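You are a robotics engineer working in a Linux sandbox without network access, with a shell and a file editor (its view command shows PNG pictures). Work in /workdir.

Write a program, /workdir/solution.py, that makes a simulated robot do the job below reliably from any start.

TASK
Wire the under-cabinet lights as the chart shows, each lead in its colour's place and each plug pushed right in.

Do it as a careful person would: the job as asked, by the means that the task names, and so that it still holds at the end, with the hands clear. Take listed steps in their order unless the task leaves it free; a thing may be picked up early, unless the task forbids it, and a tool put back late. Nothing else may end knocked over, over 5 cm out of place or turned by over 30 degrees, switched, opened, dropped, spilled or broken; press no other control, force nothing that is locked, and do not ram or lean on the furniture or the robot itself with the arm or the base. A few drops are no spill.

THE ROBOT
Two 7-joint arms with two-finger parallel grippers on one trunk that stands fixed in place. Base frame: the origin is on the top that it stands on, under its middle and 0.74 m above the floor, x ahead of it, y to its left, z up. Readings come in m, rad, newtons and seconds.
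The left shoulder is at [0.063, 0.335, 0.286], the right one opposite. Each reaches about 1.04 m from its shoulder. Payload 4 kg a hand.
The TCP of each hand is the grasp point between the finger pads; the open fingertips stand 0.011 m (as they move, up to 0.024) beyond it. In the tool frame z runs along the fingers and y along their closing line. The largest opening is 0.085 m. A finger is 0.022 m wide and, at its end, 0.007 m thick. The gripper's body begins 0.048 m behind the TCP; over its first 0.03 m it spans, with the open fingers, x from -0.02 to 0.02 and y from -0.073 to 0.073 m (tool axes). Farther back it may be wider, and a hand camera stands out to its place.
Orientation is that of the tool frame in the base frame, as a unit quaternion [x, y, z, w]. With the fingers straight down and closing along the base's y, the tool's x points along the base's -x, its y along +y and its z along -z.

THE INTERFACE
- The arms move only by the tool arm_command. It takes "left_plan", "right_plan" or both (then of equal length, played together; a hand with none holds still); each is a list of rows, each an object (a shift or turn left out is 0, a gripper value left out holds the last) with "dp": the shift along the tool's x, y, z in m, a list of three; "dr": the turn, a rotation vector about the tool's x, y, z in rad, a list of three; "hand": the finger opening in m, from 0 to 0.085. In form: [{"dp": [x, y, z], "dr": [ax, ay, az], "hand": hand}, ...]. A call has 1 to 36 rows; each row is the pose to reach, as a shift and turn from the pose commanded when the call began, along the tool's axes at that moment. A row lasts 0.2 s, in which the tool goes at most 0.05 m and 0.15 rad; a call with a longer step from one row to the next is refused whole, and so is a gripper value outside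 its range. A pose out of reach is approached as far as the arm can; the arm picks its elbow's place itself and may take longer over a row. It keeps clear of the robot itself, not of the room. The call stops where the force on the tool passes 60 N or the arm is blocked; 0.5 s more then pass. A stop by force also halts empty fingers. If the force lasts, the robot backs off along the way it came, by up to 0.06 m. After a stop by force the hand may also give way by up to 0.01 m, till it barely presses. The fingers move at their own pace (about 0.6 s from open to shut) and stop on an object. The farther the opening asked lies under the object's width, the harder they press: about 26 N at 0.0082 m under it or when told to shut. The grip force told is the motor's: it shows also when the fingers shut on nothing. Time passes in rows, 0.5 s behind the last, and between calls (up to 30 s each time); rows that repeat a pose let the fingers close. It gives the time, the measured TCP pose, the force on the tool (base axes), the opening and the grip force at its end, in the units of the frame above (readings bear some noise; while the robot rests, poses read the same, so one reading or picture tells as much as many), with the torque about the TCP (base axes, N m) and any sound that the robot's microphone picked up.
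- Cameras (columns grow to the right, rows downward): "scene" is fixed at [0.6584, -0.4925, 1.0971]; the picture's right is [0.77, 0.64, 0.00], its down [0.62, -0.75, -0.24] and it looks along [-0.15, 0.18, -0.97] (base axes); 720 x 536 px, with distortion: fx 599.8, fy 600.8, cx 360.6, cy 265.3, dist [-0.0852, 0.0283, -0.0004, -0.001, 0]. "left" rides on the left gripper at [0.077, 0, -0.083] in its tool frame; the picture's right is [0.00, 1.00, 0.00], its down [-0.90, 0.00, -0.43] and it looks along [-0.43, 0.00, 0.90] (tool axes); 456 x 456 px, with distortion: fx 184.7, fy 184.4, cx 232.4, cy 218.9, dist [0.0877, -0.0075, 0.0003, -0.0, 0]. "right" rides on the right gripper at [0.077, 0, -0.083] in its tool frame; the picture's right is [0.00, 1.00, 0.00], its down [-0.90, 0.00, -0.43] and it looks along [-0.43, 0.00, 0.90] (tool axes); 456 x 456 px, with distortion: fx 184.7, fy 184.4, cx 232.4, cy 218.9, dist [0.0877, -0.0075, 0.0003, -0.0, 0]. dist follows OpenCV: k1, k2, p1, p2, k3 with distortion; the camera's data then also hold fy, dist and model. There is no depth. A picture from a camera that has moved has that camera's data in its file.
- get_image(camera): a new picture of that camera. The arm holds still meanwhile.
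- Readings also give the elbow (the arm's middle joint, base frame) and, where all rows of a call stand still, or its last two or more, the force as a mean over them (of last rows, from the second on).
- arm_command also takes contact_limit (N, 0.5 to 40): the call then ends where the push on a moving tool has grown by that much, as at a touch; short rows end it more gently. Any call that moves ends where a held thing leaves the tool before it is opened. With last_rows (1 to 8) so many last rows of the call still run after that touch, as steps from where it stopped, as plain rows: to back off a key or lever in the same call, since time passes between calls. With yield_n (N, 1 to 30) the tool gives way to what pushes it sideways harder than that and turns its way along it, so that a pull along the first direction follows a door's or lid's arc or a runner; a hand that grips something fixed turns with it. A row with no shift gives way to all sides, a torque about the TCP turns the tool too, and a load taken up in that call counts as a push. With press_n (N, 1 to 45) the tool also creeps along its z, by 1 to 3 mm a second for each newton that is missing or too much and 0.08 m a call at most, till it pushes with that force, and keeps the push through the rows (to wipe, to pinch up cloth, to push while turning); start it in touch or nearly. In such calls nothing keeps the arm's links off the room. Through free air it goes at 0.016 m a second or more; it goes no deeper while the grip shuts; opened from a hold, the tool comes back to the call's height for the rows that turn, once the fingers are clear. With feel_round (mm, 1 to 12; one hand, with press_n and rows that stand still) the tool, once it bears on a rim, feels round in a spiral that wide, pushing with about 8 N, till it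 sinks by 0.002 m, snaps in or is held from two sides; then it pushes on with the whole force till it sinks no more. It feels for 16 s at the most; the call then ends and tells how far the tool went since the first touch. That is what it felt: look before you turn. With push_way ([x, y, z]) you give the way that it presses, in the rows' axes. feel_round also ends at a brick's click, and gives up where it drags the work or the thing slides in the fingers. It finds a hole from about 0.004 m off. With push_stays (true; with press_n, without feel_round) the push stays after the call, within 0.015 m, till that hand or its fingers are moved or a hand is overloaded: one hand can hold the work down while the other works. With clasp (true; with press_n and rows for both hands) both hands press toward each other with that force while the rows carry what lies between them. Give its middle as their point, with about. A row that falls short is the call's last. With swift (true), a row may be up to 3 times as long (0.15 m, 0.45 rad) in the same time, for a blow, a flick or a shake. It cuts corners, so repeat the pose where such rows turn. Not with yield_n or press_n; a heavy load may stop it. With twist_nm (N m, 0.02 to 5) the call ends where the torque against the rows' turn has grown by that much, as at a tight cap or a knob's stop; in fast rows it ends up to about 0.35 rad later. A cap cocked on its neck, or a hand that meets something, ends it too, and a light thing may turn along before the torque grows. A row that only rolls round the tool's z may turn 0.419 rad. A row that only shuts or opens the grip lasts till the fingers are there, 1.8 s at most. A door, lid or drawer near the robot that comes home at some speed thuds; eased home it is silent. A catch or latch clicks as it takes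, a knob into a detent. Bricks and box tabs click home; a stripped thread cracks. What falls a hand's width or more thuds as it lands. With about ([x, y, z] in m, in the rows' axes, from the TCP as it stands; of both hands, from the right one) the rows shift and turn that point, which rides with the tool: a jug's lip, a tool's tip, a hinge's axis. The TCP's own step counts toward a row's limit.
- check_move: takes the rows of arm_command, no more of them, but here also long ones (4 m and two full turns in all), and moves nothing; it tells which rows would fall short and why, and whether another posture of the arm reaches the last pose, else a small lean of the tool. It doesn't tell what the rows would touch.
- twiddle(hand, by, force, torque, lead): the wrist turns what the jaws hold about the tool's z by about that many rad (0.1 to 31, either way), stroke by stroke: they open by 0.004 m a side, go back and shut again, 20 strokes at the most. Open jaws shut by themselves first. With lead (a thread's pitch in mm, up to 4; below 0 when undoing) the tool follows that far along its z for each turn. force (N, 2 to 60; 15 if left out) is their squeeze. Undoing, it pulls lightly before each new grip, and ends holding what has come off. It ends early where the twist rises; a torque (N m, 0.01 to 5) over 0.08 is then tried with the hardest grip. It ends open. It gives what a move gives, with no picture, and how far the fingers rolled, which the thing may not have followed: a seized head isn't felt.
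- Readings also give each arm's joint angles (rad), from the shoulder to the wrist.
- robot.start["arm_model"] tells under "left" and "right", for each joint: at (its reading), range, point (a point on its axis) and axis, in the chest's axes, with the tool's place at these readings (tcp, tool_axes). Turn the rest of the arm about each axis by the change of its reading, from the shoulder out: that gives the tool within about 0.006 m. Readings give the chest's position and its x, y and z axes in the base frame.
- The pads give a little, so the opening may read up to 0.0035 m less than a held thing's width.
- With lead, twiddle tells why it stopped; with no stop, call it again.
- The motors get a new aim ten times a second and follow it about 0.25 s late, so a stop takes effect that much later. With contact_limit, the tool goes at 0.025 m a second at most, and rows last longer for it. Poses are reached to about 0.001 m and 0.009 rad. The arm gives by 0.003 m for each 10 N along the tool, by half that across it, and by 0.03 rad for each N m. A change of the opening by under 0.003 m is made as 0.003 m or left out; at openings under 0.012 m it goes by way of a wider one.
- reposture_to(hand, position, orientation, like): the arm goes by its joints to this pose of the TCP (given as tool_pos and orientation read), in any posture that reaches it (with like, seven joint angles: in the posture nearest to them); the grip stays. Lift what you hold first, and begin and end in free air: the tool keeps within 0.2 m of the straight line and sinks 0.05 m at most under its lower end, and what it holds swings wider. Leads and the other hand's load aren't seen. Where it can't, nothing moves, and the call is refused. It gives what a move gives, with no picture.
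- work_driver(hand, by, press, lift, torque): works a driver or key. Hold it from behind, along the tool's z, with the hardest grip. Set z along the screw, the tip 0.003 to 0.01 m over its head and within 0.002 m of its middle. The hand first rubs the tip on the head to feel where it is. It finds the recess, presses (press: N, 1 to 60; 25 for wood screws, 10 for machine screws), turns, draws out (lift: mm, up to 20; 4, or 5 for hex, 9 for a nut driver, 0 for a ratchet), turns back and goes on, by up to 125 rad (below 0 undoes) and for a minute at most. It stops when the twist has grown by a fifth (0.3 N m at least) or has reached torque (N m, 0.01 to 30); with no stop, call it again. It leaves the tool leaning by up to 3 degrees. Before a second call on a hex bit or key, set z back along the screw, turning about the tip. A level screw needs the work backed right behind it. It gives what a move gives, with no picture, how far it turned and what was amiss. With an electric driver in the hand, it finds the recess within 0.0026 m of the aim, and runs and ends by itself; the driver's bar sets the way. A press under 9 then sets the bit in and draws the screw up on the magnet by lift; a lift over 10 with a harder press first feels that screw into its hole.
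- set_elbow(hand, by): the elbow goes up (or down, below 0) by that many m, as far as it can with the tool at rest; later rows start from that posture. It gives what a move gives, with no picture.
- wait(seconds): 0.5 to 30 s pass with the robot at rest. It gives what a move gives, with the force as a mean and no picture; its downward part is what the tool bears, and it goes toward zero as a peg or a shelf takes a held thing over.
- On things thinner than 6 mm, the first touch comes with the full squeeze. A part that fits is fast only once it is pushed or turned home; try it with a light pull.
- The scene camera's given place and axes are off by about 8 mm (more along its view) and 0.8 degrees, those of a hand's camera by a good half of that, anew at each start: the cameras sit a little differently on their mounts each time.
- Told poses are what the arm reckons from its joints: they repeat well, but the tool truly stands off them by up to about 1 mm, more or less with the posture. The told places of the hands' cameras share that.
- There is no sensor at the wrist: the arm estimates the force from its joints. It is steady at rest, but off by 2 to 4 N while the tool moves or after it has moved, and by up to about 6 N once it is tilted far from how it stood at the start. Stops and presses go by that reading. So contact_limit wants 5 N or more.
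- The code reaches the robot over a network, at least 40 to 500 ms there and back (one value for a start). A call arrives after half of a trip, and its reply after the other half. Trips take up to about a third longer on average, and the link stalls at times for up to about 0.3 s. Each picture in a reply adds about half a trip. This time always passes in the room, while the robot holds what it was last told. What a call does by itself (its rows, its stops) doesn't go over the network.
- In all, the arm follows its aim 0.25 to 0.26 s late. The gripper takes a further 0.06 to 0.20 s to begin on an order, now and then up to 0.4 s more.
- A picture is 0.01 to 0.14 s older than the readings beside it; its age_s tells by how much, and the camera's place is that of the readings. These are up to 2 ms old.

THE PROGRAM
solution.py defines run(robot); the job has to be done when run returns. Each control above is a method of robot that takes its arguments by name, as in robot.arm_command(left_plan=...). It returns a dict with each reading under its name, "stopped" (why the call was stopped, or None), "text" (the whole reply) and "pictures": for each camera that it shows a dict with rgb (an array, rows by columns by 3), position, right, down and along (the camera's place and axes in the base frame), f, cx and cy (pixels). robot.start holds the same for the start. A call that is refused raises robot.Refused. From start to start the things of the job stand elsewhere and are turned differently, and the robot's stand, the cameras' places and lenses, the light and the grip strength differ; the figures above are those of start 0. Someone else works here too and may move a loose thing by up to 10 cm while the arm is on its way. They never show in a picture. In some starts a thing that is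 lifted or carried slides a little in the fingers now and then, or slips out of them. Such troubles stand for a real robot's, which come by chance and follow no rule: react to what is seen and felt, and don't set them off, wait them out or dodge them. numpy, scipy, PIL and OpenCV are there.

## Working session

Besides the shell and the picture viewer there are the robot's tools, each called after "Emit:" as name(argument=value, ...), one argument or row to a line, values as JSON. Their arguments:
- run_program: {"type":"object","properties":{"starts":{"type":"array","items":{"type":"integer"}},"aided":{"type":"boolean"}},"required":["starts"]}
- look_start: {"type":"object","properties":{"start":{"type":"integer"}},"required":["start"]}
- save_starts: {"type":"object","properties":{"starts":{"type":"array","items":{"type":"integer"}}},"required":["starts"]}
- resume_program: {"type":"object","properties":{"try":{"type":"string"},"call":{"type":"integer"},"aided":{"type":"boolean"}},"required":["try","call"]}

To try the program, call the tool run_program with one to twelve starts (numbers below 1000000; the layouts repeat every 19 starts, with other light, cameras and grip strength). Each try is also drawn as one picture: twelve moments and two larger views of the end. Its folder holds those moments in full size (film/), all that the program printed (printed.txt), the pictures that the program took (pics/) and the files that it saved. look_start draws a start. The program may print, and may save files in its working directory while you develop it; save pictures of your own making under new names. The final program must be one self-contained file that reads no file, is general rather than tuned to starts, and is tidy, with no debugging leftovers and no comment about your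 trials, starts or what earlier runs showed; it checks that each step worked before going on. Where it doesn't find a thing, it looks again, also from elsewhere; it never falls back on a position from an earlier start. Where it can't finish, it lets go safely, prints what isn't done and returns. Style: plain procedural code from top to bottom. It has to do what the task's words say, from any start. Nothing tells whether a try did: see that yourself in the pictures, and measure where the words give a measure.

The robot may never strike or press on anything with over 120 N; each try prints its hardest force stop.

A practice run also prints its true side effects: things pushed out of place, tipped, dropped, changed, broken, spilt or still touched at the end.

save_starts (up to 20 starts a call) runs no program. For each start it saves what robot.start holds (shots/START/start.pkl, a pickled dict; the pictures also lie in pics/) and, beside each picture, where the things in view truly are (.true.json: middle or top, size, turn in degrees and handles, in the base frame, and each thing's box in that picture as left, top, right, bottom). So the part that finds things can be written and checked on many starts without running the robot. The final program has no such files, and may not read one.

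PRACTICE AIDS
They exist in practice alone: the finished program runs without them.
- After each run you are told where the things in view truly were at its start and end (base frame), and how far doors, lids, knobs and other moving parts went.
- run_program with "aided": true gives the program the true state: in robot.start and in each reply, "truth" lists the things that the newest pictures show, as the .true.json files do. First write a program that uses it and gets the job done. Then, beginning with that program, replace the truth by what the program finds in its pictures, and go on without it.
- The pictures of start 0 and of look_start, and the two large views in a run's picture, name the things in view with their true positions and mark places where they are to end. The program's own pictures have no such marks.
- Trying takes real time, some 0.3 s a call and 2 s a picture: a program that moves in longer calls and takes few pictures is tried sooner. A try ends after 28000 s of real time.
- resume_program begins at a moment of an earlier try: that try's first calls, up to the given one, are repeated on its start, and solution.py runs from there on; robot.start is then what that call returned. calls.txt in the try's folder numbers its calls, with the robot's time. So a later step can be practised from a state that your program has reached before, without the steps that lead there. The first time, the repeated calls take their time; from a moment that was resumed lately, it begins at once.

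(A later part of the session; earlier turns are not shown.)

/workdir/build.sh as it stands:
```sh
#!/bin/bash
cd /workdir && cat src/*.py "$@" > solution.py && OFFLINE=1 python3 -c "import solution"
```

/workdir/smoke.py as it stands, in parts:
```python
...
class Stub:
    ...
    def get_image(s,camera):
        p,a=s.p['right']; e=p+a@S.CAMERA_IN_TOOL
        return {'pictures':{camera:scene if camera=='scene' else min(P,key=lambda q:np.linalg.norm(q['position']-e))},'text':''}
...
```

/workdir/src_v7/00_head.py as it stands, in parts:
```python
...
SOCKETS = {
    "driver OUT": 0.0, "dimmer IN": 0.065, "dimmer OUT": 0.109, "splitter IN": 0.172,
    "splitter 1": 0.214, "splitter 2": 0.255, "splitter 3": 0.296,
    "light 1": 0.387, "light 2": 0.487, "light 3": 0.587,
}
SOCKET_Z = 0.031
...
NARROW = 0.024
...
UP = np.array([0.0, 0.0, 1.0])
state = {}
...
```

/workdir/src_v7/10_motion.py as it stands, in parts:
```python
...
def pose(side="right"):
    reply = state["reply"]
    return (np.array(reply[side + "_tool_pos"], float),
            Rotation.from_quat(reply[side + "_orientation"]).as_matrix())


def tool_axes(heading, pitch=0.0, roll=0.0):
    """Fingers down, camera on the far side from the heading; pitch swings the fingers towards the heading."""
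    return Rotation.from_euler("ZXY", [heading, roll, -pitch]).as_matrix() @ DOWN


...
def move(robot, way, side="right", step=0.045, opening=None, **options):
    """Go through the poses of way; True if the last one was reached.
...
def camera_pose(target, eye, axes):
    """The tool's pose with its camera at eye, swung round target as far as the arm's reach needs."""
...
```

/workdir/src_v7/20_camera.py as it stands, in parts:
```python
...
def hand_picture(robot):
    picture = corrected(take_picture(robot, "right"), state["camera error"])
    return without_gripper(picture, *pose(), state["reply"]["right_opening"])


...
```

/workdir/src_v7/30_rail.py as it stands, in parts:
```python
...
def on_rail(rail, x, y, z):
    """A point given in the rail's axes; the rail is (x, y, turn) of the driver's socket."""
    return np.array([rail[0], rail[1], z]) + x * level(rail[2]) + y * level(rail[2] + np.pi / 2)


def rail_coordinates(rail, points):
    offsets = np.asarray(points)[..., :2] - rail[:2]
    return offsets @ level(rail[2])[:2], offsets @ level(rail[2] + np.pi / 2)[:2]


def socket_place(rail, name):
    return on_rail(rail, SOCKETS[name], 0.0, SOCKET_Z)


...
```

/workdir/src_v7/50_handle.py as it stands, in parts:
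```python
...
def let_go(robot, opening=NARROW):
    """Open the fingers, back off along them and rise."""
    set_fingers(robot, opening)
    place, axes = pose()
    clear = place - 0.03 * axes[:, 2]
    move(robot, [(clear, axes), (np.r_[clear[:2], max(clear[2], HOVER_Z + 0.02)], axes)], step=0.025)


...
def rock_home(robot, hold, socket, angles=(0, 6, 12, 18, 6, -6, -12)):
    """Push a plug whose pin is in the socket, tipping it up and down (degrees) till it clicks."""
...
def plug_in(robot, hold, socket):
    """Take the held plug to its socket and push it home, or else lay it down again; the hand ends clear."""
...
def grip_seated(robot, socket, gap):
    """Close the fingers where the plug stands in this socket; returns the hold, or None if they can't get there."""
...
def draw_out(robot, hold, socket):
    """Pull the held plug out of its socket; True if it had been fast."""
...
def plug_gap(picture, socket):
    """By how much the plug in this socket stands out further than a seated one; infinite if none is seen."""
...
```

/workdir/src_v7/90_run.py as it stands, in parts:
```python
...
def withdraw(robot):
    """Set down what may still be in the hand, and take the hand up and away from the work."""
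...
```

```bash
cd /workdir && cat src/50_handle.py
```

```text
# ---------------------------------------------------------------- taking a plug off the bench

CARRY_Z = 0.058
CROWDED = 120.0
FIRM_DEPTH = 0.0212


def grip_axes(heading, hold, roll):
    """The tool's axes for a hold, which has the hand's flip (0 or pi), its pitch and the thing's offset in it."""
    return tool_axes(heading, hold["pitch"], roll) @ turn(UP * hold["flip"])


def holding(hold, centre, heading, roll):
    """The tool's pose that has the held thing's middle at centre."""
    axes = grip_axes(heading, hold, roll)
    return centre - axes @ hold["offset"], axes


def at_socket(hold, socket, out, z=SOCKET_Z):
    """The tool's pose that has the held plug's middle so far out from the socket."""
    rail = state["rail"]
    return holding(hold, on_rail(rail, SOCKETS[socket], -out, z), rail[2] + np.pi / 2, socket_roll(hold, socket)[0])


def socket_roll(hold, socket):
    """The roll about the plug that lets the arm reach the socket, and the strain that is left."""
    rail = state["rail"]
    options = [(sum(strain(*holding(hold, on_rail(rail, SOCKETS[socket], y, SOCKET_Z), rail[2] + np.pi / 2, roll))
                    for y in (-0.05, 0.0)) + 0.01 * abs(roll), roll) for roll in np.radians(np.arange(-40, 41, 2.5))]
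    return min(options)[::-1]


def holds_for(centre, heading, clearance, pitches, rolls):
    """The ways to grip a lying thing with the fingertips clearance over the bench, as (cost, hold), best first."""
    options = []
    for flip in (0.0, np.pi):
        for pitch in np.radians(pitches):
            for roll in np.radians(rolls):
                lowest = (FINGER_END * np.cos(pitch) * np.cos(roll) + 0.011 * abs(np.sin(pitch))
                          + 0.017 * abs(np.sin(roll)))
                depth = (clearance + lowest - centre[2]) / (np.cos(pitch) * np.cos(roll))
                hold = {"flip": flip, "pitch": pitch, "roll": roll}
                hold["offset"] = depth * UP + grip_axes(heading, hold, roll).T @ (0.0025 * level(heading))
                options.append((strain(*holding(hold, centre, heading, roll)) + 0.03 * abs(pitch - 0.03)
                                + 0.08 * abs(roll), hold))
    return sorted(options, key=lambda option: option[0])


def plan_hold(plug, socket):
    """How to take a lying plug so that the arm also reaches its socket, with the hand clear of the rail."""
    centre = np.r_[plug["centre"], PLUG_RADIUS]
    best = (np.inf, None)
    for cost, hold in holds_for(centre, plug["heading"], 0.0015, range(-10, 31, 5), range(-20, 21, 5)):
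        if cost > best[0]:
            break
        start = lean_and_spin(*holding(hold, centre, plug["heading"], hold["roll"]))[1]
        end = lean_and_spin(*at_socket(hold, socket, 0.0))[1]
        cost += socket_roll(hold, socket)[1] + 0.02 * abs(end - start)
        best = min(best, (cost, hold), key=lambda option: option[0])
    return best[1]


def foreign(view, plug, colours):
    """A map of where one of these colours shows more than the plug's own."""
    strongest = np.max([view[colour] for colour in colours], axis=0)
    return (strongest > np.maximum(view[plug["colour"]], 0.5)).astype(np.float32)


def plan_grip(view, plug):
    """Where the fingers find most room: how crowded that is, how far back along the plug, and their two gaps."""
    centre, heading = plug["centre"], plug["heading"]

    def covered(kind, along, across):
        return area(view, view[kind], centre, heading, along, across)

    ends = [covered("clutter", along, (5, 11)) + covered("clutter", along, (-5, -11))
            for along in ((16, 21), (-17, -22))]
    on_top = sum(area(view, foreign(view, plug, [colour]), centre, heading, (-14, reach), (-4, 4))
                 for colour, reach in (("white", 11), ("blue", 22)))
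    over, *beside = (area(state["view"], state["view"]["wired"], centre, heading, (-13, 11), across)
                     for across in ((-5, 5), (10, 19), (-10, -19)))
    on_top += 1.5 * min(over, max(beside))
    options = []
    for back in (0, 4):
        along = (-14 - back, 9 - back)
        fingers = [min((covered("clutter", along, (10 * side, (15 + gap) * side))
                        + 4 * covered("tall", along, (10 * side, (15 + gap) * side))
                        + 0.1 * covered("fixed", along, (15 * side, (35 + gap) * side)) - gap, gap)
                       for gap in (2, 4)) for side in (1, -1)]
        (left, left_gap), (right, right_gap) = fingers
        options.append((left + right + 2 * min(left, right) + 6 * min(ends) + 4 * on_top + 4 * back + 16,
                        0.001 * back, 0.001 * left_gap, 0.001 * right_gap))
    return min(options)


def look_closely(robot, plug, flip):
    """The plug as seen from right above it, with the plan of the bench round it; None if it is no longer there."""
    centre = np.r_[plug["centre"], 0.0]
    poses = [camera_pose(centre, centre + 0.175 * UP, tool_axes(plug["heading"] + flip + half)) for half in (0, np.pi)]
    costs = [strain(place, axes) + 0.1 * np.linalg.norm(axes[:2, 2]) for place, axes in poses]
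    place, axes = poses[int(costs[1] + 0.015 < costs[0])]
    move(robot, [(place + 0.04 * UP, axes), (place, axes)], opening=NARROW)
    view = plan_view([bench_picture(robot)], centre[:2] - 0.08, centre[:2] + 0.08)
    fits = [settle_plug(view, plug["colour"], centre + offset * level(plug["heading"] + np.pi / 2), plug["heading"])
            for offset in (0.0, -0.005, 0.005)]
    fit = max(fits, key=lambda fit: fit["score"])
    same = np.linalg.norm(fit["centre"] - plug["centre"]) < 0.012 and abs(wrap(fit["heading"] - plug["heading"])) < 0.4
    return (fit if same and fit["score"] > np.clip(plug["score"] - 0.2, 0.55, 0.65) else None), view


def holds_plug():
    return 0.0115 < state["reply"]["right_opening"] < 0.0155 and state["reply"]["right_grip_force"] > 5


def come_down(robot, place, axes, opening, limit):
    """Lower the open fingers to a pose, gently; True if they get there, or as near as a cable under them allows."""
    if move(robot, [(place + 0.07 * UP, axes), (place + 0.05 * UP, axes)], step=0.03, opening=opening):
        move(robot, [(place, axes)], step=0.005, contact_limit=limit)
    short = np.linalg.norm(pose()[0] - place)
    if 0.0015 < short < 0.005:
        move(robot, [(np.r_[place[:2], pose()[0][2] - 0.0007], axes)])
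    return short < 0.005


def let_go(robot, opening=NARROW):
    """Open the fingers, back off along them and rise."""
    set_fingers(robot, opening)
    place, axes = pose()
    clear = place - 0.03 * axes[:, 2]
    move(robot, [(clear, axes), (np.r_[clear[:2], max(clear[2], HOVER_Z + 0.02)], axes)], step=0.025)


def pick_up(robot, view, plug, socket):
    """Take the plug off the bench; returns how it is held, or None."""
    _, back, left, right = plan_grip(view, plug)
    hold = plan_hold(plug, socket)
    centre, heading = np.r_[plug["centre"], PLUG_RADIUS], plug["heading"]
    shift = (left - right) / 2 * level(heading + np.pi / 2) - back * level(heading)
    place, axes = holding(hold, centre + shift, heading, hold["roll"])
    opening = 2 * PLUG_RADIUS + left + right
    if come_down(robot, place, axes, opening, 12):
        set_fingers(robot, 0.0)
        place = pose()[0]
        hold["offset"] = axes.T @ (centre - place) * [1, 0, 1]
        if holds_plug() and move(robot, [(place + (CARRY_Z - PLUG_RADIUS) * UP, axes)], step=0.005, contact_limit=8):
            if holds_plug():
                return hold
        elif holds_plug():
            move(robot, [(place + 0.002 * UP, axes)], step=0.005, contact_limit=8)
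    let_go(robot, opening)
    return None


def put_down(robot, hold, near):
    """Lay the held plug on a free patch of the bench near a point, where it can be taken again with an upright hand."""
    rail, view = state["rail"], state["view"]
    place, axes = pose()
    closing = axes @ turn(-UP * hold["flip"])[:, 1]
    heading = np.arctan2(-closing[0], closing[1])
    x, y = rail_coordinates(rail, place + axes @ hold["offset"])
    if y > -0.045:
        move(robot, [(place - (y + 0.05) * level(rail[2] + np.pi / 2), axes)], step=0.005, contact_limit=20)
    upright = dict(hold, pitch=0.0)
    spots = [on_rail(rail, x + aside, -out, PLUG_RADIUS + 0.002)
             for aside in np.arange(-0.08, 0.081, 0.01) for out in np.arange(0.05, 0.161, 0.01)]
    spot = min(spots, key=lambda spot: area(view, view["clutter"], spot[:2], heading, (-24, 24), (-24, 24))
               + 1000 * np.linalg.norm(spot[:2] - near[:2]) + 3000 * strain(*holding(upright, spot, heading, 0.0)))
    roll = min(np.radians(np.arange(-40, 41, 5)),
               key=lambda roll: strain(*holding(hold, spot, heading, roll)) + 0.01 * abs(roll))
    place, axes = holding(hold, spot + 0.017 * abs(np.sin(roll)) * UP, heading, roll)
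    move(robot, [(place + 0.04 * UP, axes), (place, axes)], step=0.01, contact_limit=10)
    let_go(robot)
    cv2.circle(view["clutter"], np.rint((spot[:2] - view["origin"]) / CELL).astype(int).tolist(), 18, 1, -1)


# ---------------------------------------------------------------- pushing a plug in

def carry(robot, hold, socket):
    """Bring the held plug in front of its socket; where its cable is caught, go back a little and try higher up."""
    for height in (CARRY_Z, CARRY_Z + 0.04):
        start = pose()
        way = [at_socket(hold, socket, out, z) for out, z in ((0.05, height), (0.045, height), (0.04, SOCKET_Z))]
        if move(robot, way, step=0.012, contact_limit=10) or not holds_plug():
            return holds_plug()
        place, axes = pose()
        back = start[0] - place
        move(robot, [(np.r_[(place + back * 0.04 / max(np.linalg.norm(back), 0.04))[:2], start[0][2]], axes)],
             step=0.012, contact_limit=10)
    return False


def ease_off(robot):
    """After a push the arm's aim lies beyond the hand: creep back till it barely presses."""
    inward = level(state["rail"][2] + np.pi / 2)
    if np.array(state["reply"]["right_wrist_force"]) @ inward < -5:
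        command(robot, [{}] * 6, press_n=2, push_way=(pose()[1].T @ inward).tolist())
    state["aim"]["right"] = None


def rock_home(robot, hold, socket, angles=(0, 6, 12, 18, 6, -6, -12)):
    """Push a plug whose pin is in the socket, tipping it up and down (degrees) till it clicks."""
    rail = state["rail"]
    across, inward = level(rail[2]), level(rail[2] + np.pi / 2)
    tipped, clicked = 0.0, False
    for angle in np.radians(angles):
        if clicked or not holds_plug() or hold["pitch"] + angle < np.radians(-16):
            break
        place, axes = pose()
        force = np.array(state["reply"]["right_wrist_force"])
        give = 0.00015 * (force @ across) * across + 0.0003 * force[2] * UP
        rows = [{"dp": (share * axes.T @ give).tolist(), "dr": (share * (angle - tipped) * axes.T @ across).tolist()}
                for share in (1 / 3, 2 / 3, 1, 1, 1, 1, 1, 1)]
        command(robot, rows, press_n=24, push_way=(axes.T @ inward).tolist(),
                about=(axes.T @ (socket_place(rail, socket) - place)).tolist())
        tipped, clicked = angle, heard("snap") > 0
    ease_off(robot)
    return clicked


def pin_is_in(hold):
    place, axes = pose()
    return rail_coordinates(state["rail"], place + axes @ hold["offset"])[1] > 0.0015 - PLUG_HALF


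def push_in(robot, hold, socket):
    """Feel for the socket with the held plug and push till it clicks."""
    place, axes = at_socket(hold, socket, PLUG_HALF + 0.005)
    move(robot, [(place, axes)], step=0.005, contact_limit=8)
    inward = axes.T @ level(state["rail"][2] + np.pi / 2)
    command(robot, [{}] * 8, press_n=26, feel_round=5, push_way=inward.tolist())
    clicked = heard("snap") > 0
    if not clicked and pin_is_in(hold):
        return rock_home(robot, hold, socket)
    ease_off(robot)
    return clicked


def plug_in(robot, hold, socket):
    """Take the held plug to its socket and push it home, or else lay it down again; the hand ends clear."""
    start = pose()[0]
    if carry(robot, hold, socket):
        start = pose()[0]
        if push_in(robot, hold, socket):
            state["seated"].add(socket)
        elif pin_is_in(hold) or not holds_plug():
            state["doubtful"].add(socket)
    if holds_plug() and socket not in state["seated"] | state["doubtful"]:
        put_down(robot, hold, start)
    else:
        let_go(robot)


def grip_seated(robot, socket, gap):
    """Close the fingers where the plug stands in this socket; returns the hold, or None if they can't get there."""
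    holds = [{"flip": flip, "pitch": 0.0, "offset": np.array([-0.003 * np.cos(flip), 0.0, 0.013])}
             for flip in (0.0, np.pi)]
    hold = min(holds, key=lambda hold: socket_roll(hold, socket)[1] + 0.003 * hold["flip"])
    if not come_down(robot, *at_socket(hold, socket, SEATED_OUT + gap), NARROW, 10):
        return None
    set_fingers(robot, 0.0)
    return hold


def draw_out(robot, hold, socket):
    """Pull the held plug out of its socket; True if it had been fast."""
    pops = state["pops"]
    state["seated"].discard(socket)
    move(robot, [at_socket(hold, socket, 0.04)], step=0.004, contact_limit=25)
    was_fast, state["pops"] = state["pops"] > pops, pops
    return was_fast


def take_out(robot, socket):
    """Grip the plug in this socket and draw it out; returns the hold, or None if the fingers don't find it."""
    hold = grip_seated(robot, socket, 0.0)
    if hold is None or not holds_plug():
        state["doubtful"].add(socket)
        let_go(robot)
        return None
    draw_out(robot, hold, socket)
    return hold


def unplug(robot, socket):
    """Draw the plug out of this socket and lay it on the bench."""
    hold = take_out(robot, socket)
    if hold:
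        put_down(robot, hold, on_rail(state["rail"], SOCKETS[socket], -0.09, 0.0))


# ---------------------------------------------------------------- freeing a plug

def others_than(view, plug):
    """A map of all that lies on the bench or stands over it, but for this plug and the start of its cable."""
    own = np.zeros(view["seen"].shape, np.uint8)
    line = np.vstack([plug["centre"] + np.outer([0.011, -0.011, PLUG_HALF], level(plug["heading"])[:2]), plug["cable"]])
    cells = np.rint((line - view["origin"]) / CELL).astype(np.int32)
    cv2.polylines(own, [cells[:2]], False, 1, 18)
    cv2.polylines(own, [cells[2:4]], False, 1, 10)
    cv2.polylines(own, [cells[3:55]], False, 1, 7)
    return np.maximum(view["clutter"] * np.maximum(1 - own, foreign(view, plug, CABLE_LENGTH)), view["wired"])


def drawn_to(plug, index, shift):
    """Where a plug ends when the point of its cable with this index is shifted: further back, the slack goes first."""
    if index < 4:
        return plug["centre"] + shift[:2]
    gap = plug["cable"][index] + shift[:2] - plug["centre"]
    return plug["centre"] + gap * max(0.0, 1 - (PLUG_HALF + index * STRIDE) / np.linalg.norm(gap))


def plan_pull(view, plug, least):
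    """The tool's pose for a pinch at a new place of a plug's cable, and the shift that frees the plug."""
    rail, cable, centre = state["rail"], plug["cable"], plug["centre"]
    others = others_than(view, plug)

    def astray(point, nearest, farthest):
        out = -rail_coordinates(rail, point)[1]
        return max(0.0, nearest - out, out - farthest)

    pinches = []
    for index in range(min(45, len(cable) - 3)):
        ahead = (cable[index - 3] if index > 2 else centre) - cable[index + 2]
        way = np.arctan2(ahead[1], ahead[0])
        cost = (2 * area(view, others, cable[index], way, (-12, 12), (-8, 8))
                + area(view, others, cable[index], way, (-12, 12), (-15, 15)) + 2.0 * index
                + sum(100 for point in state["pinched"] if np.linalg.norm(point - cable[index]) < 0.012)
                + 7000 * astray(cable[index], 0.035, -BENCH_EDGE - 0.02))
        pinches.append((cost, index, way))
    options = []
    for cost, index, way in sorted(pinches)[:12]:
        point = np.r_[cable[index], CABLE_RADIUS]
        effort, hold = holds_for(point, way, 0.0, range(-35, 36, 5), (-5, 0, 5))[0]
        to_lowest_corner = np.interp(hold["pitch"], [-0.2, 0.2], [-0.008, 0.013])
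        place, axes = holding(hold, point + to_lowest_corner * level(way), way, hold["roll"])
        for length in least + np.array([0.005, 0.02, 0.035, 0.055]):
            for swerve in np.radians(np.arange(-105, 106, 15)):
                shift = -length * level(way + swerve)
                goal = drawn_to(plug, index, shift)
                faults = (astray(goal, 0.045, SAFE_OUT) + astray(point + shift, 0.045, SAFE_OUT + 0.08)
                          + max(0.0, least - np.linalg.norm(goal - centre))
                          + strain(place + shift, axes) + strain(place, axes))
                crowd = area(view, others, goal, plug["heading"], (-22, 20), (-23, 23))
                options.append((cost + 0.6 * crowd + 3000 * faults + 1000 * effort + 10 * swerve ** 2 + 200 * length,
                                place, axes, shift))
    return min(options, key=lambda option: option[0])[1:] if options else None


def pull_cable(robot, view, plug, least):
    """Draw a plug by its cable to a free patch of the bench, at least so far away."""
    plan = plan_pull(view, plug, least)
    if plan is None:
        return
    place, axes, shift = plan
    point = (place + FINGER_END * axes[:, 2])[:2]
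    state["pinched"].append(point)
    opening = 2 * CABLE_RADIUS + 0.011
    come_down(robot, place - 0.003 * UP, axes, opening, 7)
    touch = pose()[0]
    if np.linalg.norm(touch - place) < 0.005:
        move(robot, [(touch + 0.0007 * UP, axes)])
        by_boot = np.linalg.norm(point - plug["cable"][0]) < 0.014
        if 0.001 < set_fingers(robot, 0.0) < (0.008 if by_boot else 0.0055):
            beyond = max(0.0, -rail_coordinates(state["rail"], point + shift[:2])[1] - SAFE_OUT)
            release = touch + shift + beyond * level(state["rail"][2] + np.pi / 2) + 0.005 * UP
            way = [touch + 0.25 * shift + 0.02 * UP, touch + shift + 0.015 * UP, release]
            move(robot, [(spot, axes) for spot in way], step=0.005, contact_limit=8)
    let_go(robot, opening)


def haul_in(robot, view, plug):
    """Draw a seated plug out, lift it till its lead hangs from it, lay the lead along the rail and plug it in again."""
    rail, socket, length = state["rail"], plug["socket"], CABLE_LENGTH[plug["colour"]]
    hold = take_out(robot, socket)
    if hold is None:
        return
    low, axes = at_socket(hold, socket, 0.04, CARRY_Z + 0.02)
    options = []
    for aside in length * np.outer([-1, 1], np.arange(0.4, 0.81, 0.05)).ravel():
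        top = np.r_[(low + aside * level(rail[2]))[:2], length + 0.03]
        landing = on_rail(rail, SOCKETS[socket] + aside, -0.09, 0.0)[:2]
        options.append((area(view, view["clutter"], landing, rail[2], (-40, 40), (-35, 35))
                        + 20000 * strain(top, axes) - 500 * abs(aside), aside, top))
    _, aside, top = min(options, key=lambda option: option[0])
    if move(robot, [(low, axes), (top, axes)], step=0.005, contact_limit=8):
        arc = [(low + aside * (1 - np.sin(angle)) * level(rail[2]) + (top[2] - low[2]) * np.cos(angle) * UP, axes)
               for angle in np.radians(np.arange(15, 91, 15))]
        move(robot, arc, step=0.015)
    plug_in(robot, hold, socket)


def fetch_end(robot, view, plug, tries):
    """Bring out the far end of a plug's cable, which lies under something or hangs over the bench's edge."""
    if "socket" in plug and (hangs(plug) or tries > 1):
        haul_in(robot, view, plug)
    elif len(plug["cable"]) > 20:
        end = far_end(plug)
        pull_cable(robot, view, dict(end, cable=end["cable"][:-12]), 0.055)


# ---------------------------------------------------------------- checking the sockets

def plug_gap(picture, socket):
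    """By how much the plug in this socket stands out further than a seated one; infinite if none is seen."""
    rail, cell = state["rail"], 0.0005
    along, across = np.mgrid[-0.026:-0.003:cell, -0.0105:0.0106:cell]
    corner = on_rail(rail, SOCKETS[socket] - 0.0145, -0.051, SOCKET_Z)
    colours, _ = sample(picture, plane(corner, level(rail[2]), level(rail[2] + np.pi / 2), (77, 59), cell))
    white = any(colour == "white" and socket in names for colour, *names in CHART)
    shade = colours[..., 2].copy() if white else -colours[..., 0]
    outline = plug_shape(along, across)[0].astype(np.float32)
    row, _, score = peak(cv2.matchTemplate(shade, outline, cv2.TM_CCOEFF_NORMED))
    return 0.051 - row * cell + along[0, 0] - SEATED_OUT if score > 0.6 else np.inf


def look_at_sockets(robot):
    """The gap of each plug that was put into a socket."""
    rail = state["rail"]
    used = state["seated"] | state["doubtful"]
    gaps = {}
    for first, last in ((7, 8), (9, 9), (3, 6), (0, 2)):
        names = list(SOCKETS)[first:last + 1]
        if used & set(names):
            target = on_rail(rail, np.mean([SOCKETS[name] for name in names]), -0.02, SOCKET_Z)
            move(robot, [camera_pose(target, target + 0.15 * UP, tool_axes(rail[2] - np.pi / 2))], opening=NARROW)
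            picture = hand_picture(robot)
            gaps.update({name: plug_gap(picture, name) for name in names if name in used})
    return gaps


def reseat(robot, socket, gap, only_press):
    """Grip the plug that stands in this socket and push it home; True if it was loose or missing.

    One that won't click is drawn out and put in anew, unless it is only to be pressed."""
    hold = grip_seated(robot, socket, np.clip(gap, 0.0, 0.01) if np.isfinite(gap) else 0.004)
    loose = False
    if hold and state["reply"]["right_opening"] < 0.0115:
        state["seated"].discard(socket)
        loose = True
    elif hold and rock_home(robot, hold, socket, [0] if only_press else [0, 6, 12, 0, -6, 0]):
        state["seated"].add(socket)
        loose = True
    elif hold and holds_plug() and not only_press:
        loose = not draw_out(robot, hold, socket)
        plug_in(robot, hold, socket)
        return loose
    let_go(robot)
    return loose


def check_sockets(robot):
    """Look at the sockets and seat each plug that is not surely right in; each pop that was heard has to be traced."""
    gaps = look_at_sockets(robot)
    pops, doubtful = state["pops"], state["doubtful"]
    state.update(pops=0, doubtful=set())
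    for socket in sorted(gaps, key=lambda socket: -gaps[socket]):
        if socket in doubtful:
            reseat(robot, socket, gaps[socket], False)
        elif gaps[socket] > 0.002 or pops > 0:
            pops -= reseat(robot, socket, gaps[socket], gaps[socket] <= 0.002)
```

```bash
cd /workdir && ls runs | tail -15 && ls runs/030_start207 && tail -8 runs/030_start207/calls.txt | cut -c1-220 && cat recal.py
```

```text
028_start113
028_start130
029_start70
030_start200
030_start201
030_start202
030_start203
030_start204
030_start205
030_start206
030_start207
030_start208
030_start209
030_start210
030_start211
calls.txt
film
film.png
pics
printed.txt
solution.py
389 859.3 s get_image
390 861.6 s arm_command
391 861.6 s get_image
392 864.0 s arm_command
393 864.1 s get_image
394 866.3 s arm_command
395 866.4 s get_image
396 867.6 s arm_command
from common import *
import solution as S, sys
def recal(d):
    f=sorted((f for f in glob.glob(d+'/pics/*right.png') if '/000_' not in f),key=lambda f:int(f.split('/')[-1].split('_')[0]))
    rail,_=S.find_rail(scenepic(sorted(glob.glob(d+'/pics/*scene.png'))[-1]))
    rail,err,good=S.fit_rail_and_camera([handpic(x,np.zeros(6)) for x in f[:7]],rail)
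    S.state.update({'rail':rail,'camera error':err}); return f,rail,err,good
def gaps(f,err):
    out={}
    for x,(a,b) in zip(f[-4:],((7,8),(9,9),(3,6),(0,2))):
        p=handpic(x,err); out.update({n:round(S.plug_gap(p,n)*1000,1) for n in list(S.SOCKETS)[a:b+1]})
    return [float(out[n]) for n in S.SOCKETS]
if __name__=='__main__':
    for d in sorted(glob.glob(f'runs/{int(sys.argv[1]):03d}_*')):
        f,rail,err,good=recal(d); print(d[-3:],good,gaps(f,err))
        if len(sys.argv)>2 and d.endswith(sys.argv[2]): print(rail.tolist(),err.tolist())
```

```bash
cd /workdir && cat src/20_camera.py src/30_rail.py
```

```text
# ---------------------------------------------------------------- pictures

def corrected(picture, error):
    """The picture with its camera shifted and turned by error, given in the camera's own axes."""
    axes = np.stack([picture["right"], picture["down"], picture["along"]], axis=1)
    right, down, along = (axes @ turn(error[3:])).T
    return dict(picture, position=picture["position"] + axes @ error[:3], right=right, down=down, along=along)


def project(picture, points):
    """The pixels at which the picture shows these points."""
    offset = np.asarray(points, float) - picture["position"]
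    depth = np.maximum(offset @ picture["along"], 1e-3)
    x = np.clip(offset @ picture["right"] / depth, -1.6, 1.6)
    y = np.clip(offset @ picture["down"] / depth, -1.6, 1.6)
    k1, k2, p1, p2, k3 = picture["dist"]
    r2 = x * x + y * y
    gain = 1 + r2 * (k1 + r2 * (k2 + r2 * k3))
    return np.stack([picture["cx"] + picture["f"] * (x * gain + 2 * p1 * x * y + p2 * (r2 + 2 * x * x)),
                     picture["cy"] + picture["fy"] * (y * gain + p1 * (r2 + 2 * y * y) + 2 * p2 * x * y)], axis=-1)


def sample(picture, points):
    """The colours that the picture shows at a grid of points, and where it shows them at all."""
    pixels = project(picture, points).astype(np.float32)
    colours = cv2.remap(picture["rgb"].astype(np.float32), pixels, None, cv2.INTER_CUBIC,
                        borderMode=cv2.BORDER_REPLICATE)
    return np.maximum(colours, 1.0), cv2.remap(picture["clear"], pixels, None, cv2.INTER_NEAREST) > 0


def plane(origin, across, along, shape, cell):
    """A grid of points: columns go across, rows go along."""
    rows, columns = np.mgrid[:shape[0], :shape[1]] * cell
    return origin + columns[..., None] * np.asarray(across) + rows[..., None] * np.asarray(along)


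def without(picture, points):
    """The picture with the outline of these points marked as hidden."""
    clear = picture["clear"].copy()
    cv2.fillConvexPoly(clear, cv2.convexHull(np.rint(project(picture, points)).astype(np.int32)), 0)
    return dict(picture, clear=clear)


def without_gripper(picture, place, axes, opening):
    """The picture with what the hand itself covers marked as hidden."""
    half = opening / 2 + 0.011
    corners = [(0.013, half, FINGER_END + 0.003), (0.018, half + 0.022, -0.018), (0.022, 0.08, -0.05),
               (0.045, 0.08, -0.09)]
    points = np.array([(x, side * y, z) for x, y, z in corners for side in (-1, 1)])
    return without(picture, place + points @ axes.T)


def take_picture(robot, camera):
    reply = robot.get_image(camera=camera)
    state["pops"] += str(reply.get("heard")).count("pop")
    picture = reply["pictures"][camera]
    return dict(picture, clear=np.ones(picture["rgb"].shape[:2], np.uint8))


def hand_picture(robot):
    picture = corrected(take_picture(robot, "right"), state["camera error"])
    return without_gripper(picture, *pose(), state["reply"]["right_opening"])


def peak(scores):
    """Row, column and height of the highest score, between the cells."""
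    row, column = np.unravel_index(scores.argmax(), scores.shape)
    padded = np.pad(scores, 1, mode="reflect")
    place = []
    for index, (a, b, c) in ((row, padded[row:row + 3, column + 1]), (column, padded[row + 1, column:column + 3])):
        place.append(index + (a - c) / (2 * min(a - 2 * b + c, -1e-9)))
    return place[0], place[1], scores[row, column]


# ---------------------------------------------------------------- the rail and its sockets

def on_rail(rail, x, y, z):
    """A point given in the rail's axes; the rail is (x, y, turn) of the driver's socket."""
    return np.array([rail[0], rail[1], z]) + x * level(rail[2]) + y * level(rail[2] + np.pi / 2)


def rail_coordinates(rail, points):
    offsets = np.asarray(points)[..., :2] - rail[:2]
    return offsets @ level(rail[2])[:2], offsets @ level(rail[2] + np.pi / 2)[:2]


def socket_place(rail, name):
    return on_rail(rail, SOCKETS[name], 0.0, SOCKET_Z)


def find_rail(picture):
    """The rail's pose from its pattern of pale and dark tops, and how well that fits."""
    cell = 0.002
    y, x = np.mgrid[-0.014:0.09:cell, -0.13:0.65:cell]
    pattern = np.full(x.shape, 0.4, np.float32)
    for low, high, shade in ((-0.107, 0.022, 1.0), (0.046, 0.128, 0.2), (0.152, 0.316, 1.0)):
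        pattern[(x > low) & (x < high) & (y > 0) & (y < 0.052)] = shade
    for name in ("light 1", "light 2", "light 3"):
        pattern[np.hypot(x - SOCKETS[name], y - 0.045) < 0.028] = 0.95
        pattern[(abs(x - SOCKETS[name]) < 0.014) & (y > 0) & (y < 0.024)] = 0.9
    best = (-1.0, None)
    for angle in np.radians(np.arange(-20, 20.1, 1.0)):
        across, along = level(angle), level(angle + np.pi / 2)
        origin = np.array([0.55, -0.15, BOX_TOP]) - 0.65 * across - 0.3 * along
        colours, _ = sample(picture, plane(origin, across, along, (300, 650), cell))
        row, column, score = peak(cv2.matchTemplate(colours[..., 2].copy(), pattern, cv2.TM_CCOEFF_NORMED))
        if score > best[0]:
            corner = origin + (column * cell - x[0, 0]) * across + (row * cell - y[0, 0]) * along
            best = (score, np.array([corner[0], corner[1], angle]))
    return best[1], best[0]


def find_holes(picture, rail, slack):
    """The pixels of the sockets on the pale boxes, looked for within slack of where the rail puts them."""
    cell, half = 0.0005, 12
    radius = np.hypot(*np.mgrid[-half:half + 1, -half:half + 1]) * cell
    across, inward = level(rail[2]), level(rail[2] + np.pi / 2)
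    sights = {name: socket_place(rail, name) - picture["position"] for name in SOCKETS if "dimmer" not in name}
    names = [name for name, sight in sights.items() if np.linalg.norm(sight) < 0.26 and unit(sight) @ inward > 0.42]
    holes = {}
    for name in names:
        blur = 0.7 * np.linalg.norm(sights[name]) / picture["f"] / cell
        holes[name] = cv2.GaussianBlur((radius > 0.0032).astype(np.float32), (0, 0), sigmaX=blur,
                                       sigmaY=blur / (unit(sights[name]) @ inward))
    reach = int(slack / cell) + half
    best = (0.0, {})
    for depth in 0.005 * np.arange(-int(slack / 0.005), int(slack / 0.005) + 1):
        maps = {}
        for name, hole in holes.items():
            origin = socket_place(rail, name) + depth * inward - reach * cell * (across + UP)
            colours, seen = sample(picture, plane(origin, across, UP, (2 * reach + 1,) * 2, cell))
            scores = cv2.matchTemplate(colours.mean(axis=2), hole, cv2.TM_CCOEFF_NORMED)
            whole = cv2.erode(seen.astype(np.uint8), np.ones_like(hole, np.uint8))[half:-half, half:-half]
            maps[name] = (origin, scores * whole)
        if not maps:
            break
        votes = sum(cv2.dilate(np.maximum(scores - 0.7, 0), np.ones((7, 7))) for _, scores in maps.values())
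        row, column, vote = peak(cv2.blur(votes, (5, 5)))
        if vote > best[0]:
            best = (vote, {})
            for name, (origin, scores) in maps.items():
                rows, columns = np.indices(scores.shape)
                r, c, score = peak(np.where(np.hypot(rows - row, columns - column) * cell < 0.004, scores, 0.0))
                if score > 0.78:
                    best[1][name] = project(picture, origin + (c + half) * cell * across + (r + half) * cell * UP)
    return best[1]


def fit_rail_and_camera(pictures, rail):
    """The rail's pose and the hand camera's error that make all pictures agree, and whether they do."""
    values = np.r_[rail, np.zeros(6)]
    spread = np.array([0.05, 0.05, 0.05, 0.005, 0.005, 0.008, 0.01, 0.01, 0.01])
    guess = values.copy()
    for slack in (0.035, 0.012, 0.004):
        holes = [find_holes(corrected(picture, values[3:]), values[:3], slack) for picture in pictures]

        def misses(trial):
            parts = [0.3 * (trial - guess) / spread]
            for picture, found in zip(pictures, holes):
                camera = corrected(picture, trial[3:])
                parts += [project(camera, socket_place(trial, name)) - pixel for name, pixel in found.items()]
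            return np.concatenate(parts)

        values = least_squares(misses, values, loss="soft_l1", f_scale=0.5, x_scale=spread).x
    errors = np.linalg.norm(misses(values)[9:].reshape(-1, 2), axis=1)
    good = np.sum(errors < 1.2) >= max(14, 0.8 * len(errors)) and sum(map(bool, holes)) >= len(pictures) - 1
    return values[:3], values[3:], good


def measure_rail(robot, rail):
    """Look into the sockets from several sides; this also tells how the camera sits on the hand."""
    views = [(0.09, 0.17, 90, 90), (0.24, 0.16, 62, 62), (0.48, 0.17, 90, 90), (0.28, 0.16, 120, 120),
             (0.24, 0.18, 90, 180), (0.40, 0.21, 90, 265), (0.20, 0.21, 90, 270)]
    pictures = []
    for x, distance, bearing, heading in views:
        target = on_rail(rail, x, 0.0, SOCKET_Z)
        toward = level(rail[2] + np.radians(bearing))
        axes = turn(np.radians(33) * np.cross(toward, UP)) @ tool_axes(rail[2] + np.radians(heading))
        place, axes = camera_pose(target, target + distance * unit(UP - toward), axes)
        move(robot, [(place, axes)] if pictures else [(place + 0.07 * UP, axes), (place, axes)], opening=NARROW)
        pictures.append(hand_picture(robot))
    return fit_rail_and_camera(pictures, rail)


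def locate_rail(robot):
    """Find the rail in the scene's picture, or else from high above with the hand's camera, and measure it."""
    state["camera error"] = np.zeros(6)
    for x in (None, 0.55, 0.45, 0.62):
        if x is None:
            picture = take_picture(robot, "scene")
        else:
            target = np.array([x, -0.25, 0.0])
            move(robot, [camera_pose(target, target + 0.42 * UP, tool_axes(-np.pi / 2))], opening=NARROW)
            picture = hand_picture(robot)
        rail, score = find_rail(picture)
        if score > 0.45:
            rail, error, good = measure_rail(robot, rail)
            if good:
                state.update({"rail": rail, "camera error": error})
                return True
    return False
```

```bash
cd /workdir && cat > resume_state.py <<'EOF'


def resume(robot):
    state.update(reply=robot.start, aim={}, seated=set(SOCKETS), doubtful=set(), pops=0, pinched=[], mix_ups=0, rail=np.array([0.32763908847485057, -0.18356668095794065, -0.0006283113437778589]))
    state["camera error"] = np.array([-0.004996258528256251, -0.0022805931409006237, -0.006389911250207014, -0.0016446597365928073, 0.0032340149550070113, -0.0024106083305617345])
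def held(robot, label):
    r = robot.get_image(camera="right"); place, axes = pose()
    for t in r.get("truth") or []:
        if "plug" in t["name"] and np.linalg.norm(np.array(t["centre"]) - place) < 0.04:
            print(label, "in tool", np.round(axes.T @ (np.array(t["centre"]) - place) * 1000, 1), t["centre"], "tilt", t["tilt"], "yaw", t["yaw"])
def near(robot, label, names):
    r = robot.get_image(camera="right")
    for n in names:
        for t in r.get("truth") or []:
            if "plug" in t["name"] and np.linalg.norm(np.array(t["centre"]) - socket_place(state["rail"], n)) < 0.025:
                print(label, n, t["name"], t["centre"], "tilt", t["tilt"], "yaw", t["yaw"])
def say(label):
    r = state["reply"]; x, y = rail_coordinates(state["rail"], pose()[0])
    print(label, np.round([x * 1000, y * 1000, pose()[0][2] * 1000], 1), r["right_wrist_force"], r["right_moment"], r["right_opening"], r.get("heard"), (r["stopped"] or "")[:60])
EOF
cat > exp9.py <<'EOF'


def _run(robot):
    resume(robot)
    N = ["splitter IN", "splitter 1", "splitter 2", "splitter 3"]
    def look(label):
        target = on_rail(state["rail"], 0.235, -0.02, SOCKET_Z)
        move(robot, [camera_pose(target, target + 0.15 * UP, tool_axes(state["rail"][2] - np.pi / 2))], opening=NARROW)
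        p = hand_picture(robot)
        print(label, {n: round(float(plug_gap(p, n)) * 1000, 1) for n in N})
        near(robot, label, N)
    look("before")
    s = "splitter 2"
    hold = grip_seated(robot, s, 0.0); say("gripped")
    near(robot, "gripped", N)
    print("click", rock_home(robot, hold, s, [0])); say("pressed")
    near(robot, "pressed", N)
    let_go(robot)
    look("after")
    hold = grip_seated(robot, s, 0.0); say("gripped")
    print("was fast", draw_out(robot, hold, s)); say("out")
    plug_in(robot, hold, s); say("in")
    look("again")
    withdraw(robot)
EOF
./build.sh dbg.py resume_state.py exp9.py
```

```text
(no output)
```

Emit:
resume_program(
  try="030_start207",
  call=395,
  aided=true,
)

```text
start 207: the program ran to its end; ended at 928 s after 33 calls; force stops 0; side effects: none; picture: runs/031_start207/film.png
truly, at the start (base frame, m): black lead middle [0.243, -0.269, 0.003]; black plug middle [0.334, -0.26, 0.007], turned 112.0 degrees; black plug middle [0.322, -0.222, 0.007], turned -79.0 degrees; blue lead middle [0.395, -0.249, 0.003]; blue plug middle [0.476, -0.262, 0.007], turned 92.0 degrees; blue plug middle [0.478, -0.222, 0.007], turned -99.0 degrees; white lead middle [0.823, -0.28, 0.002]; white plug middle [0.698, -0.27, 0.007], turned 79.0 degrees; white plug middle [0.707, -0.231, 0.007], turned -109.0 degrees; white lead middle [0.412, -0.292, 0.004]; white plug middle [0.519, -0.335, 0.007], turned 59.0 degrees; white plug middle [0.54, -0.302, 0.007], turned 61.0 degrees; white lead middle [0.826, -0.367, 0.002]; white plug middle [0.7, -0.358, 0.007], turned 80.0 degrees; white plug middle [0.71, -0.318, 0.007], turned -108.0 degrees; wiring chart middle [0.535, 0.03, 0.133],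 turned -1.0 degrees
truly, at the end (base frame, m): black lead middle [0.36, -0.286, 0.018]; black plug middle [0.393, -0.199, 0.032], turned 8.0 degrees; black plug middle [0.328, -0.199, 0.032], turned 135.0 degrees; blue lead middle [0.47, -0.279, 0.015]; blue plug middle [0.5, -0.198, 0.031], turned 178.0 degrees; blue plug middle [0.437, -0.199, 0.032], turned 67.0 degrees; white lead middle [0.771, -0.291, 0.015]; white plug middle [0.624, -0.199, 0.031], turned -5.0 degrees; white plug middle [0.915, -0.199, 0.031], turned -2.0 degrees; white lead middle [0.641, -0.314, 0.013]; white plug middle [0.715, -0.199, 0.031], turned 176.0 degrees; white plug middle [0.541, -0.2, 0.03], turned -132.0 degrees; white lead middle [0.652, -0.234, 0.022]; white plug middle [0.583, -0.199, 0.03], turned 16.0 degrees; white plug middle [0.814, -0.199, 0.031], turned -1.0 degrees; wiring chart middle [0.535, 0.03, 0.133], turned -1.0 degrees
before {'splitter IN': -0.5, 'splitter 1': 0.5, 'splitter 2': -3.0, 'splitter 3': -0.6}
before splitter IN blue plug [0.5, -0.198, 0.031] tilt 90 yaw 178.0
before splitter 1 white plug [0.541, -0.2, 0.031] tilt 89 yaw 167.0
before splitter 2 white plug [0.583, -0.201, 0.031] tilt 90 yaw -2.0
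before splitter 3 white plug [0.624, -0.199, 0.031] tilt 89 yaw -5.0
gripped [254.7 -15.8  43.8] [1.2, -0.1, 0.8] [-0.12, -0.27, 0.02] 0.0137 None 
gripped splitter IN blue plug [0.5, -0.198, 0.031] tilt 90 yaw 178.0
gripped splitter 1 white plug [0.541, -0.2, 0.03] tilt 94 yaw -128.0
gripped splitter 2 white plug [0.583, -0.201, 0.029] tilt 96 yaw 47.0
gripped splitter 3 white plug [0.624, -0.199, 0.031] tilt 89 yaw -5.0
click False
pressed [255.  -14.   44.2] [-0.5, -2.4, 1.3] [-0.08, -0.2, 0.09] 0.0137 None 
pressed splitter IN blue plug [0.5, -0.198, 0.031] tilt 90 yaw 178.0
pressed splitter 1 white plug [0.541, -0.2, 0.03] tilt 94 yaw -131.0
pressed splitter 2 white plug [0.583, -0.199, 0.029] tilt 96 yaw 47.0
pressed splitter 3 white plug [0.624, -0.199, 0.031] tilt 89 yaw -5.0
after {'splitter IN': -0.6, 'splitter 1': 0.6, 'splitter 2': -3.0, 'splitter 3': -0.7}
after splitter IN blue plug [0.5, -0.198, 0.031] tilt 90 yaw 178.0
after splitter 1 white plug [0.541, -0.2, 0.03] tilt 94 yaw -131.0
after splitter 2 white plug [0.583, -0.199, 0.03] tilt 94 yaw 34.0
after splitter 3 white plug [0.624, -0.199, 0.031] tilt 89 yaw -5.0
gripped [255.3 -15.6  44.1] [-1.1, 1.1, 1.7] [-0.17, -0.06, 0.2] 0.0137 None 
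was fast True
out [255.6 -43.3  43.7] [0.4, 2.2, -0.3] [-0.35, -0.01, -0.02] 0.0137 pop 
in [255.2 -13.8 110. ] [-1.3, 0.5, -0.2] [-0.06, -0.09, 0.09] 0.0244 None 
again {'splitter IN': -0.8, 'splitter 1': 0.5, 'splitter 2': -3.0, 'splitter 3': -0.9}
again splitter IN blue plug [0.5, -0.198, 0.031] tilt 90 yaw 178.0
again splitter 1 white plug [0.541, -0.2, 0.03] tilt 94 yaw -132.0
again splitter 2 white plug [0.583, -0.199, 0.03] tilt 92 yaw 16.0
again splitter 3 white plug [0.624, -0.199, 0.031] tilt 89 yaw -5.0
STEPS r+
```

```bash
cd /workdir && ls runs/031_start207/pics | head -40 && cat common.py
```

```text
443_right.json
443_right.png
445_right.json
445_right.png
446_right.json
446_right.png
452_right.json
452_right.png
455_right.json
455_right.png
460_right.json
460_right.png
461_right.json
461_right.png
475_right.json
475_right.png
476_right.json
476_right.png
import os; os.environ['OFFLINE']='1'
import pickle, json, numpy as np, cv2
def load(s): return pickle.load(open(f'/workdir/shots/{s}/start.pkl','rb'))
def truth(s,c='scene'): return json.load(open(f'/workdir/shots/{s}/pics/000_{c}.true.json'))['things']
def project(cam,P):
    P=np.asarray(P,float); d=P-np.asarray(cam['position'])
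    z=d@np.asarray(cam['along']); x=d@np.asarray(cam['right'])/z; y=d@np.asarray(cam['down'])/z
    k1,k2,p1,p2,k3=cam['dist']; r2=x*x+y*y; g=1+r2*(k1+r2*(k2+r2*k3))
    return np.stack([cam['cx']+cam['f']*(x*g+2*p1*x*y+p2*(r2+2*x*x)),cam['cy']+cam['fy']*(y*g+p1*(r2+2*y*y)+2*p2*x*y)],-1)
def ortho(cam,z,x0,x1,y0,y1,res):
    X,Y=np.meshgrid(np.arange(x0,x1,res),np.arange(y1,y0,-res))
    uv=project(cam,np.stack([X,Y,X*0+z],-1)).astype(np.float32)
    return cv2.remap(cam['rgb'],uv[...,0],uv[...,1],cv2.INTER_CUBIC)
def loadpic(path):
    cam=json.load(open(path[:-4]+'.json')); cam={k:(np.array(v) if isinstance(v,list) else v) for k,v in cam.items()}
    cam['rgb']=cv2.imread(path)[...,::-1].copy(); return cam
def save(p,im): cv2.imwrite(p,np.ascontiguousarray(im[...,::-1]) if im.ndim==3 else im)
def sheet(files,out,cols=3,scale=1.0,crop=None):
    ims=[]
    for f in files:
        im=cv2.imread(f)
        if crop: im=im[crop[1]:crop[3],crop[0]:crop[2]]
        im=cv2.resize(im,None,fx=scale,fy=scale,interpolation=cv2.INTER_CUBIC)
        cv2.putText(im,f.split('/')[-1][:-4],(4,14),0,0.45,(0,255,255),1); ims.append(im)
    h=max(i.shape[0] for i in ims); w=max(i.shape[1] for i in ims)
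    ims=[cv2.copyMakeBorder(i,0,h-i.shape[0],0,w-i.shape[1],0) for i in ims]
    while len(ims)%cols: ims.append(ims[0]*0)
    cv2.imwrite(out,np.vstack([np.hstack(ims[k:k+cols]) for k in range(0,len(ims),cols)]))
def ortho_y(cam,y,x0,x1,z0,z1,res):
    X,Z=np.meshgrid(np.arange(x0,x1,res),np.arange(z1,z0,-res))
    uv=project(cam,np.stack([X,X*0+y,Z],-1)).astype(np.float32)
    return cv2.remap(cam['rgb'],uv[...,0],uv[...,1],cv2.INTER_CUBIC)
def ray(cam,uv):
    K=np.array([[cam['f'],0,cam['cx']],[0,cam['fy'],cam['cy']],[0,0,1]])
    n=cv2.undistortPointsIter(np.asarray(uv,float).reshape(-1,1,2),K,np.asarray(cam['dist'],float),None,None,(3,50,1e-9)).reshape(-1,2)
    d=n[:,:1]*cam['right']+n[:,1:]*cam['down']+cam['along']
    return d/np.linalg.norm(d,axis=1,keepdims=True)
def tri(obs):
    A=np.zeros((3,3));b=np.zeros(3)
    for cam,uv in obs:
        d=ray(cam,uv)[0]; M=np.eye(3)-np.outer(d,d); A+=M; b+=M@cam['position']
    return np.linalg.solve(A,b)
from scipy.spatial.transform import Rotation as Rot
def fix(cam,e):
    c=dict(cam); M=np.stack([cam['right'],cam['down'],cam['along']],1)
    c['position']=cam['position']+M@e[:3]; M=M@Rot.from_rotvec(e[3:6]).as_matrix()
    c['right'],c['down'],c['along']=M.T
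    return c
def grid(im,x0,y1,res,step=0.01,lab=1):
    im=np.ascontiguousarray(im)
    for x in np.arange(np.ceil(x0/step)*step,x0+im.shape[1]*res,step):
        u=int(round((x-x0)/res)); cv2.line(im,(u,0),(u,8),(255,255,0),1)
        if round(x/step)%lab==0: cv2.putText(im,f'{x*1000:.0f}',(u-10,20),0,0.35,(255,255,0),1)
    for y in np.arange(np.floor(y1/step)*step,y1-im.shape[0]*res,-step):
        v=int(round((y1-y)/res)); cv2.line(im,(0,v),(8,v),(255,255,0),1)
        if round(y/step)%lab==0: cv2.putText(im,f'{y*1000:.0f}',(10,v+4),0,0.35,(255,255,0),1)
    return im
def br(im,g=1.7): return np.clip(im*g,0,255).astype(np.uint8)
import glob,re
def handpic(path,err,opening=0.024):
    import solution as S
    p=loadpic(path)
    M=np.stack([p['right'],p['down'],p['along']],1)
    T=np.array([[0,1,0],[-0.903,0,-0.43],[-0.43,0,0.903]]).T
    axes=M@T.T; place=p['position']-axes@S.CAMERA_IN_TOOL
    p['clear']=np.ones(p['rgb'].shape[:2],np.uint8); q=S.without_gripper(S.corrected(p,np.array(err)),place,axes,opening); q['tool']=(place,axes); return q
def scenepic(path):
    p=loadpic(path); p['clear']=np.ones(p['rgb'].shape[:2],np.uint8); return p
def mosaic(view):
    import solution as S
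    G=S.plane(np.r_[view['origin'],S.LEAD_PLANE],[1,0,0],[0,1,0],view['seen'].shape,0.001)
    P=view['pictures']; C=[S.sample(p,G) for p in P]
    dist=np.stack([np.linalg.norm(G-p['position'],axis=2)+10*~c[1] for p,c in zip(P,C)])
    k=dist.argmin(0); M=np.take_along_axis(np.stack([c[0] for c in C]),k[None,...,None],0)[0]
    M=M*150/np.median(M[...,1])
    return np.ascontiguousarray(M.clip(0,255).astype(np.uint8)[::-1])
def px(view,p,k=1): 
    c=(np.asarray(p)[:2]-view['origin'])/0.001
    return int(round((c[0]+.5)*k)),int(round((view['seen'].shape[0]-0.5-c[1])*k))
def mapimg(view): return np.ascontiguousarray((np.stack([view['black'],view['white'],view['blue']],-1)*255).astype(np.uint8)[::-1])
def drawplug(im,view,p,col=(255,0,255),k=1):
    import solution as S
    a=S.level(p['heading'])[:2]
    cv2.arrowedLine(im,px(view,p['centre']-0.023*a,k),px(view,p['centre']+0.023*a,k),col,1,cv2.LINE_AA,tipLength=0.2)
    cv2.putText(im,f"{p['score']*100:.0f}",px(view,p['centre']+[0,0.009*(1 if a[0]>0 else -2)],k),0,0.36,col,1)
def runcal(d):
    for l in open(d+'/printed.txt'):
        if l.startswith('CAL'):
            a=re.findall(r'\[[^\]]*\]',l); return np.array(eval(a[0])),np.array(eval(a[1]))
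def rightpics(d): return sorted(glob.glob(d+'/pics/*right.png'))
def lasts(n,out='v/a.png',scale=0.8,cols=2):
    ds=sorted(glob.glob(f'runs/{n:03d}_*'),key=lambda d:int(d.split('start')[1])); ims=[]
    for d in ds:
        im=cv2.resize(cv2.imread(sorted(glob.glob(d+'/*survey.jpg'))[-1]),None,fx=scale,fy=scale,interpolation=cv2.INTER_AREA)
        cv2.putText(im,d.split('_')[1],(4,16),0,0.55,(0,255,255),2); ims.append(im)
    while len(ims)%cols: ims.append(ims[0]*0)
    cv2.imwrite(out,np.vstack([np.hstack(ims[k:k+cols]) for k in range(0,len(ims),cols)]))
def loadview(path, height=None):
    import solution as S
    pics,origin,shape,st,call=pickle.load(open(path,'rb'))
    S.state.update(st)
    P=[{k:(cv2.imdecode(v,-1) if k in('rgb','clear') else v) for k,v in p.items()} for p in pics]
    return S.plan_view(P,origin,origin+np.array(shape[::-1])*0.001)
def runstate(d):
    import solution as S
    l=[x for x in open(d+'/log.txt') if x.startswith('CAL')][0]; a=re.findall(r'\[[^\]]*\]',l)
    S.state.update({'rail':np.array(eval(a[0])),'camera error':np.array(eval(a[1])),'seated':set()})
def picat(d,call):
    import solution as S
    return handpic(glob.glob(f'{d}/pics/*{call:03d}_right.png')[0],S.state['camera error'])
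def picat(d,call):
    import solution as S
    calls=[int(l.split()[0]) for l in open(d+'/calls.txt') if 'get_image' in l]
    files=sorted((f for f in glob.glob(d+'/pics/*.png') if '/000_' not in f),key=lambda f:int(f.split('/')[-1].split('_')[0]))
    return handpic(files[calls.index(call)],S.state['camera error'])
def show(d,nums,out='v/a.png',crop=None,cols=2):
    ims=[]
    for n in nums:
        f=glob.glob(f'runs/{d}/v{n:02d}_*.jpg')[0]; im=cv2.imread(f)
        if crop and im.shape[1]>500: im=np.hstack([im[:,crop[0]:crop[1]]])
        cv2.putText(im,f'v{n}',(3,14),0,0.5,(0,255,255),2); ims.append(im)
    h=max(i.shape[0] for i in ims); rows=[[]]; W=1600
    for im in ims:
        if sum(i.shape[1] for i in rows[-1])+im.shape[1]>W: rows.append([])
        rows[-1].append(cv2.copyMakeBorder(im,0,h-im.shape[0],0,2,0))
    rows=[np.hstack(r) for r in rows]; W=max(r.shape[1] for r in rows)
    cv2.imwrite(out,np.vstack([cv2.copyMakeBorder(r,0,0,0,W-r.shape[1],0) for r in rows]))
```

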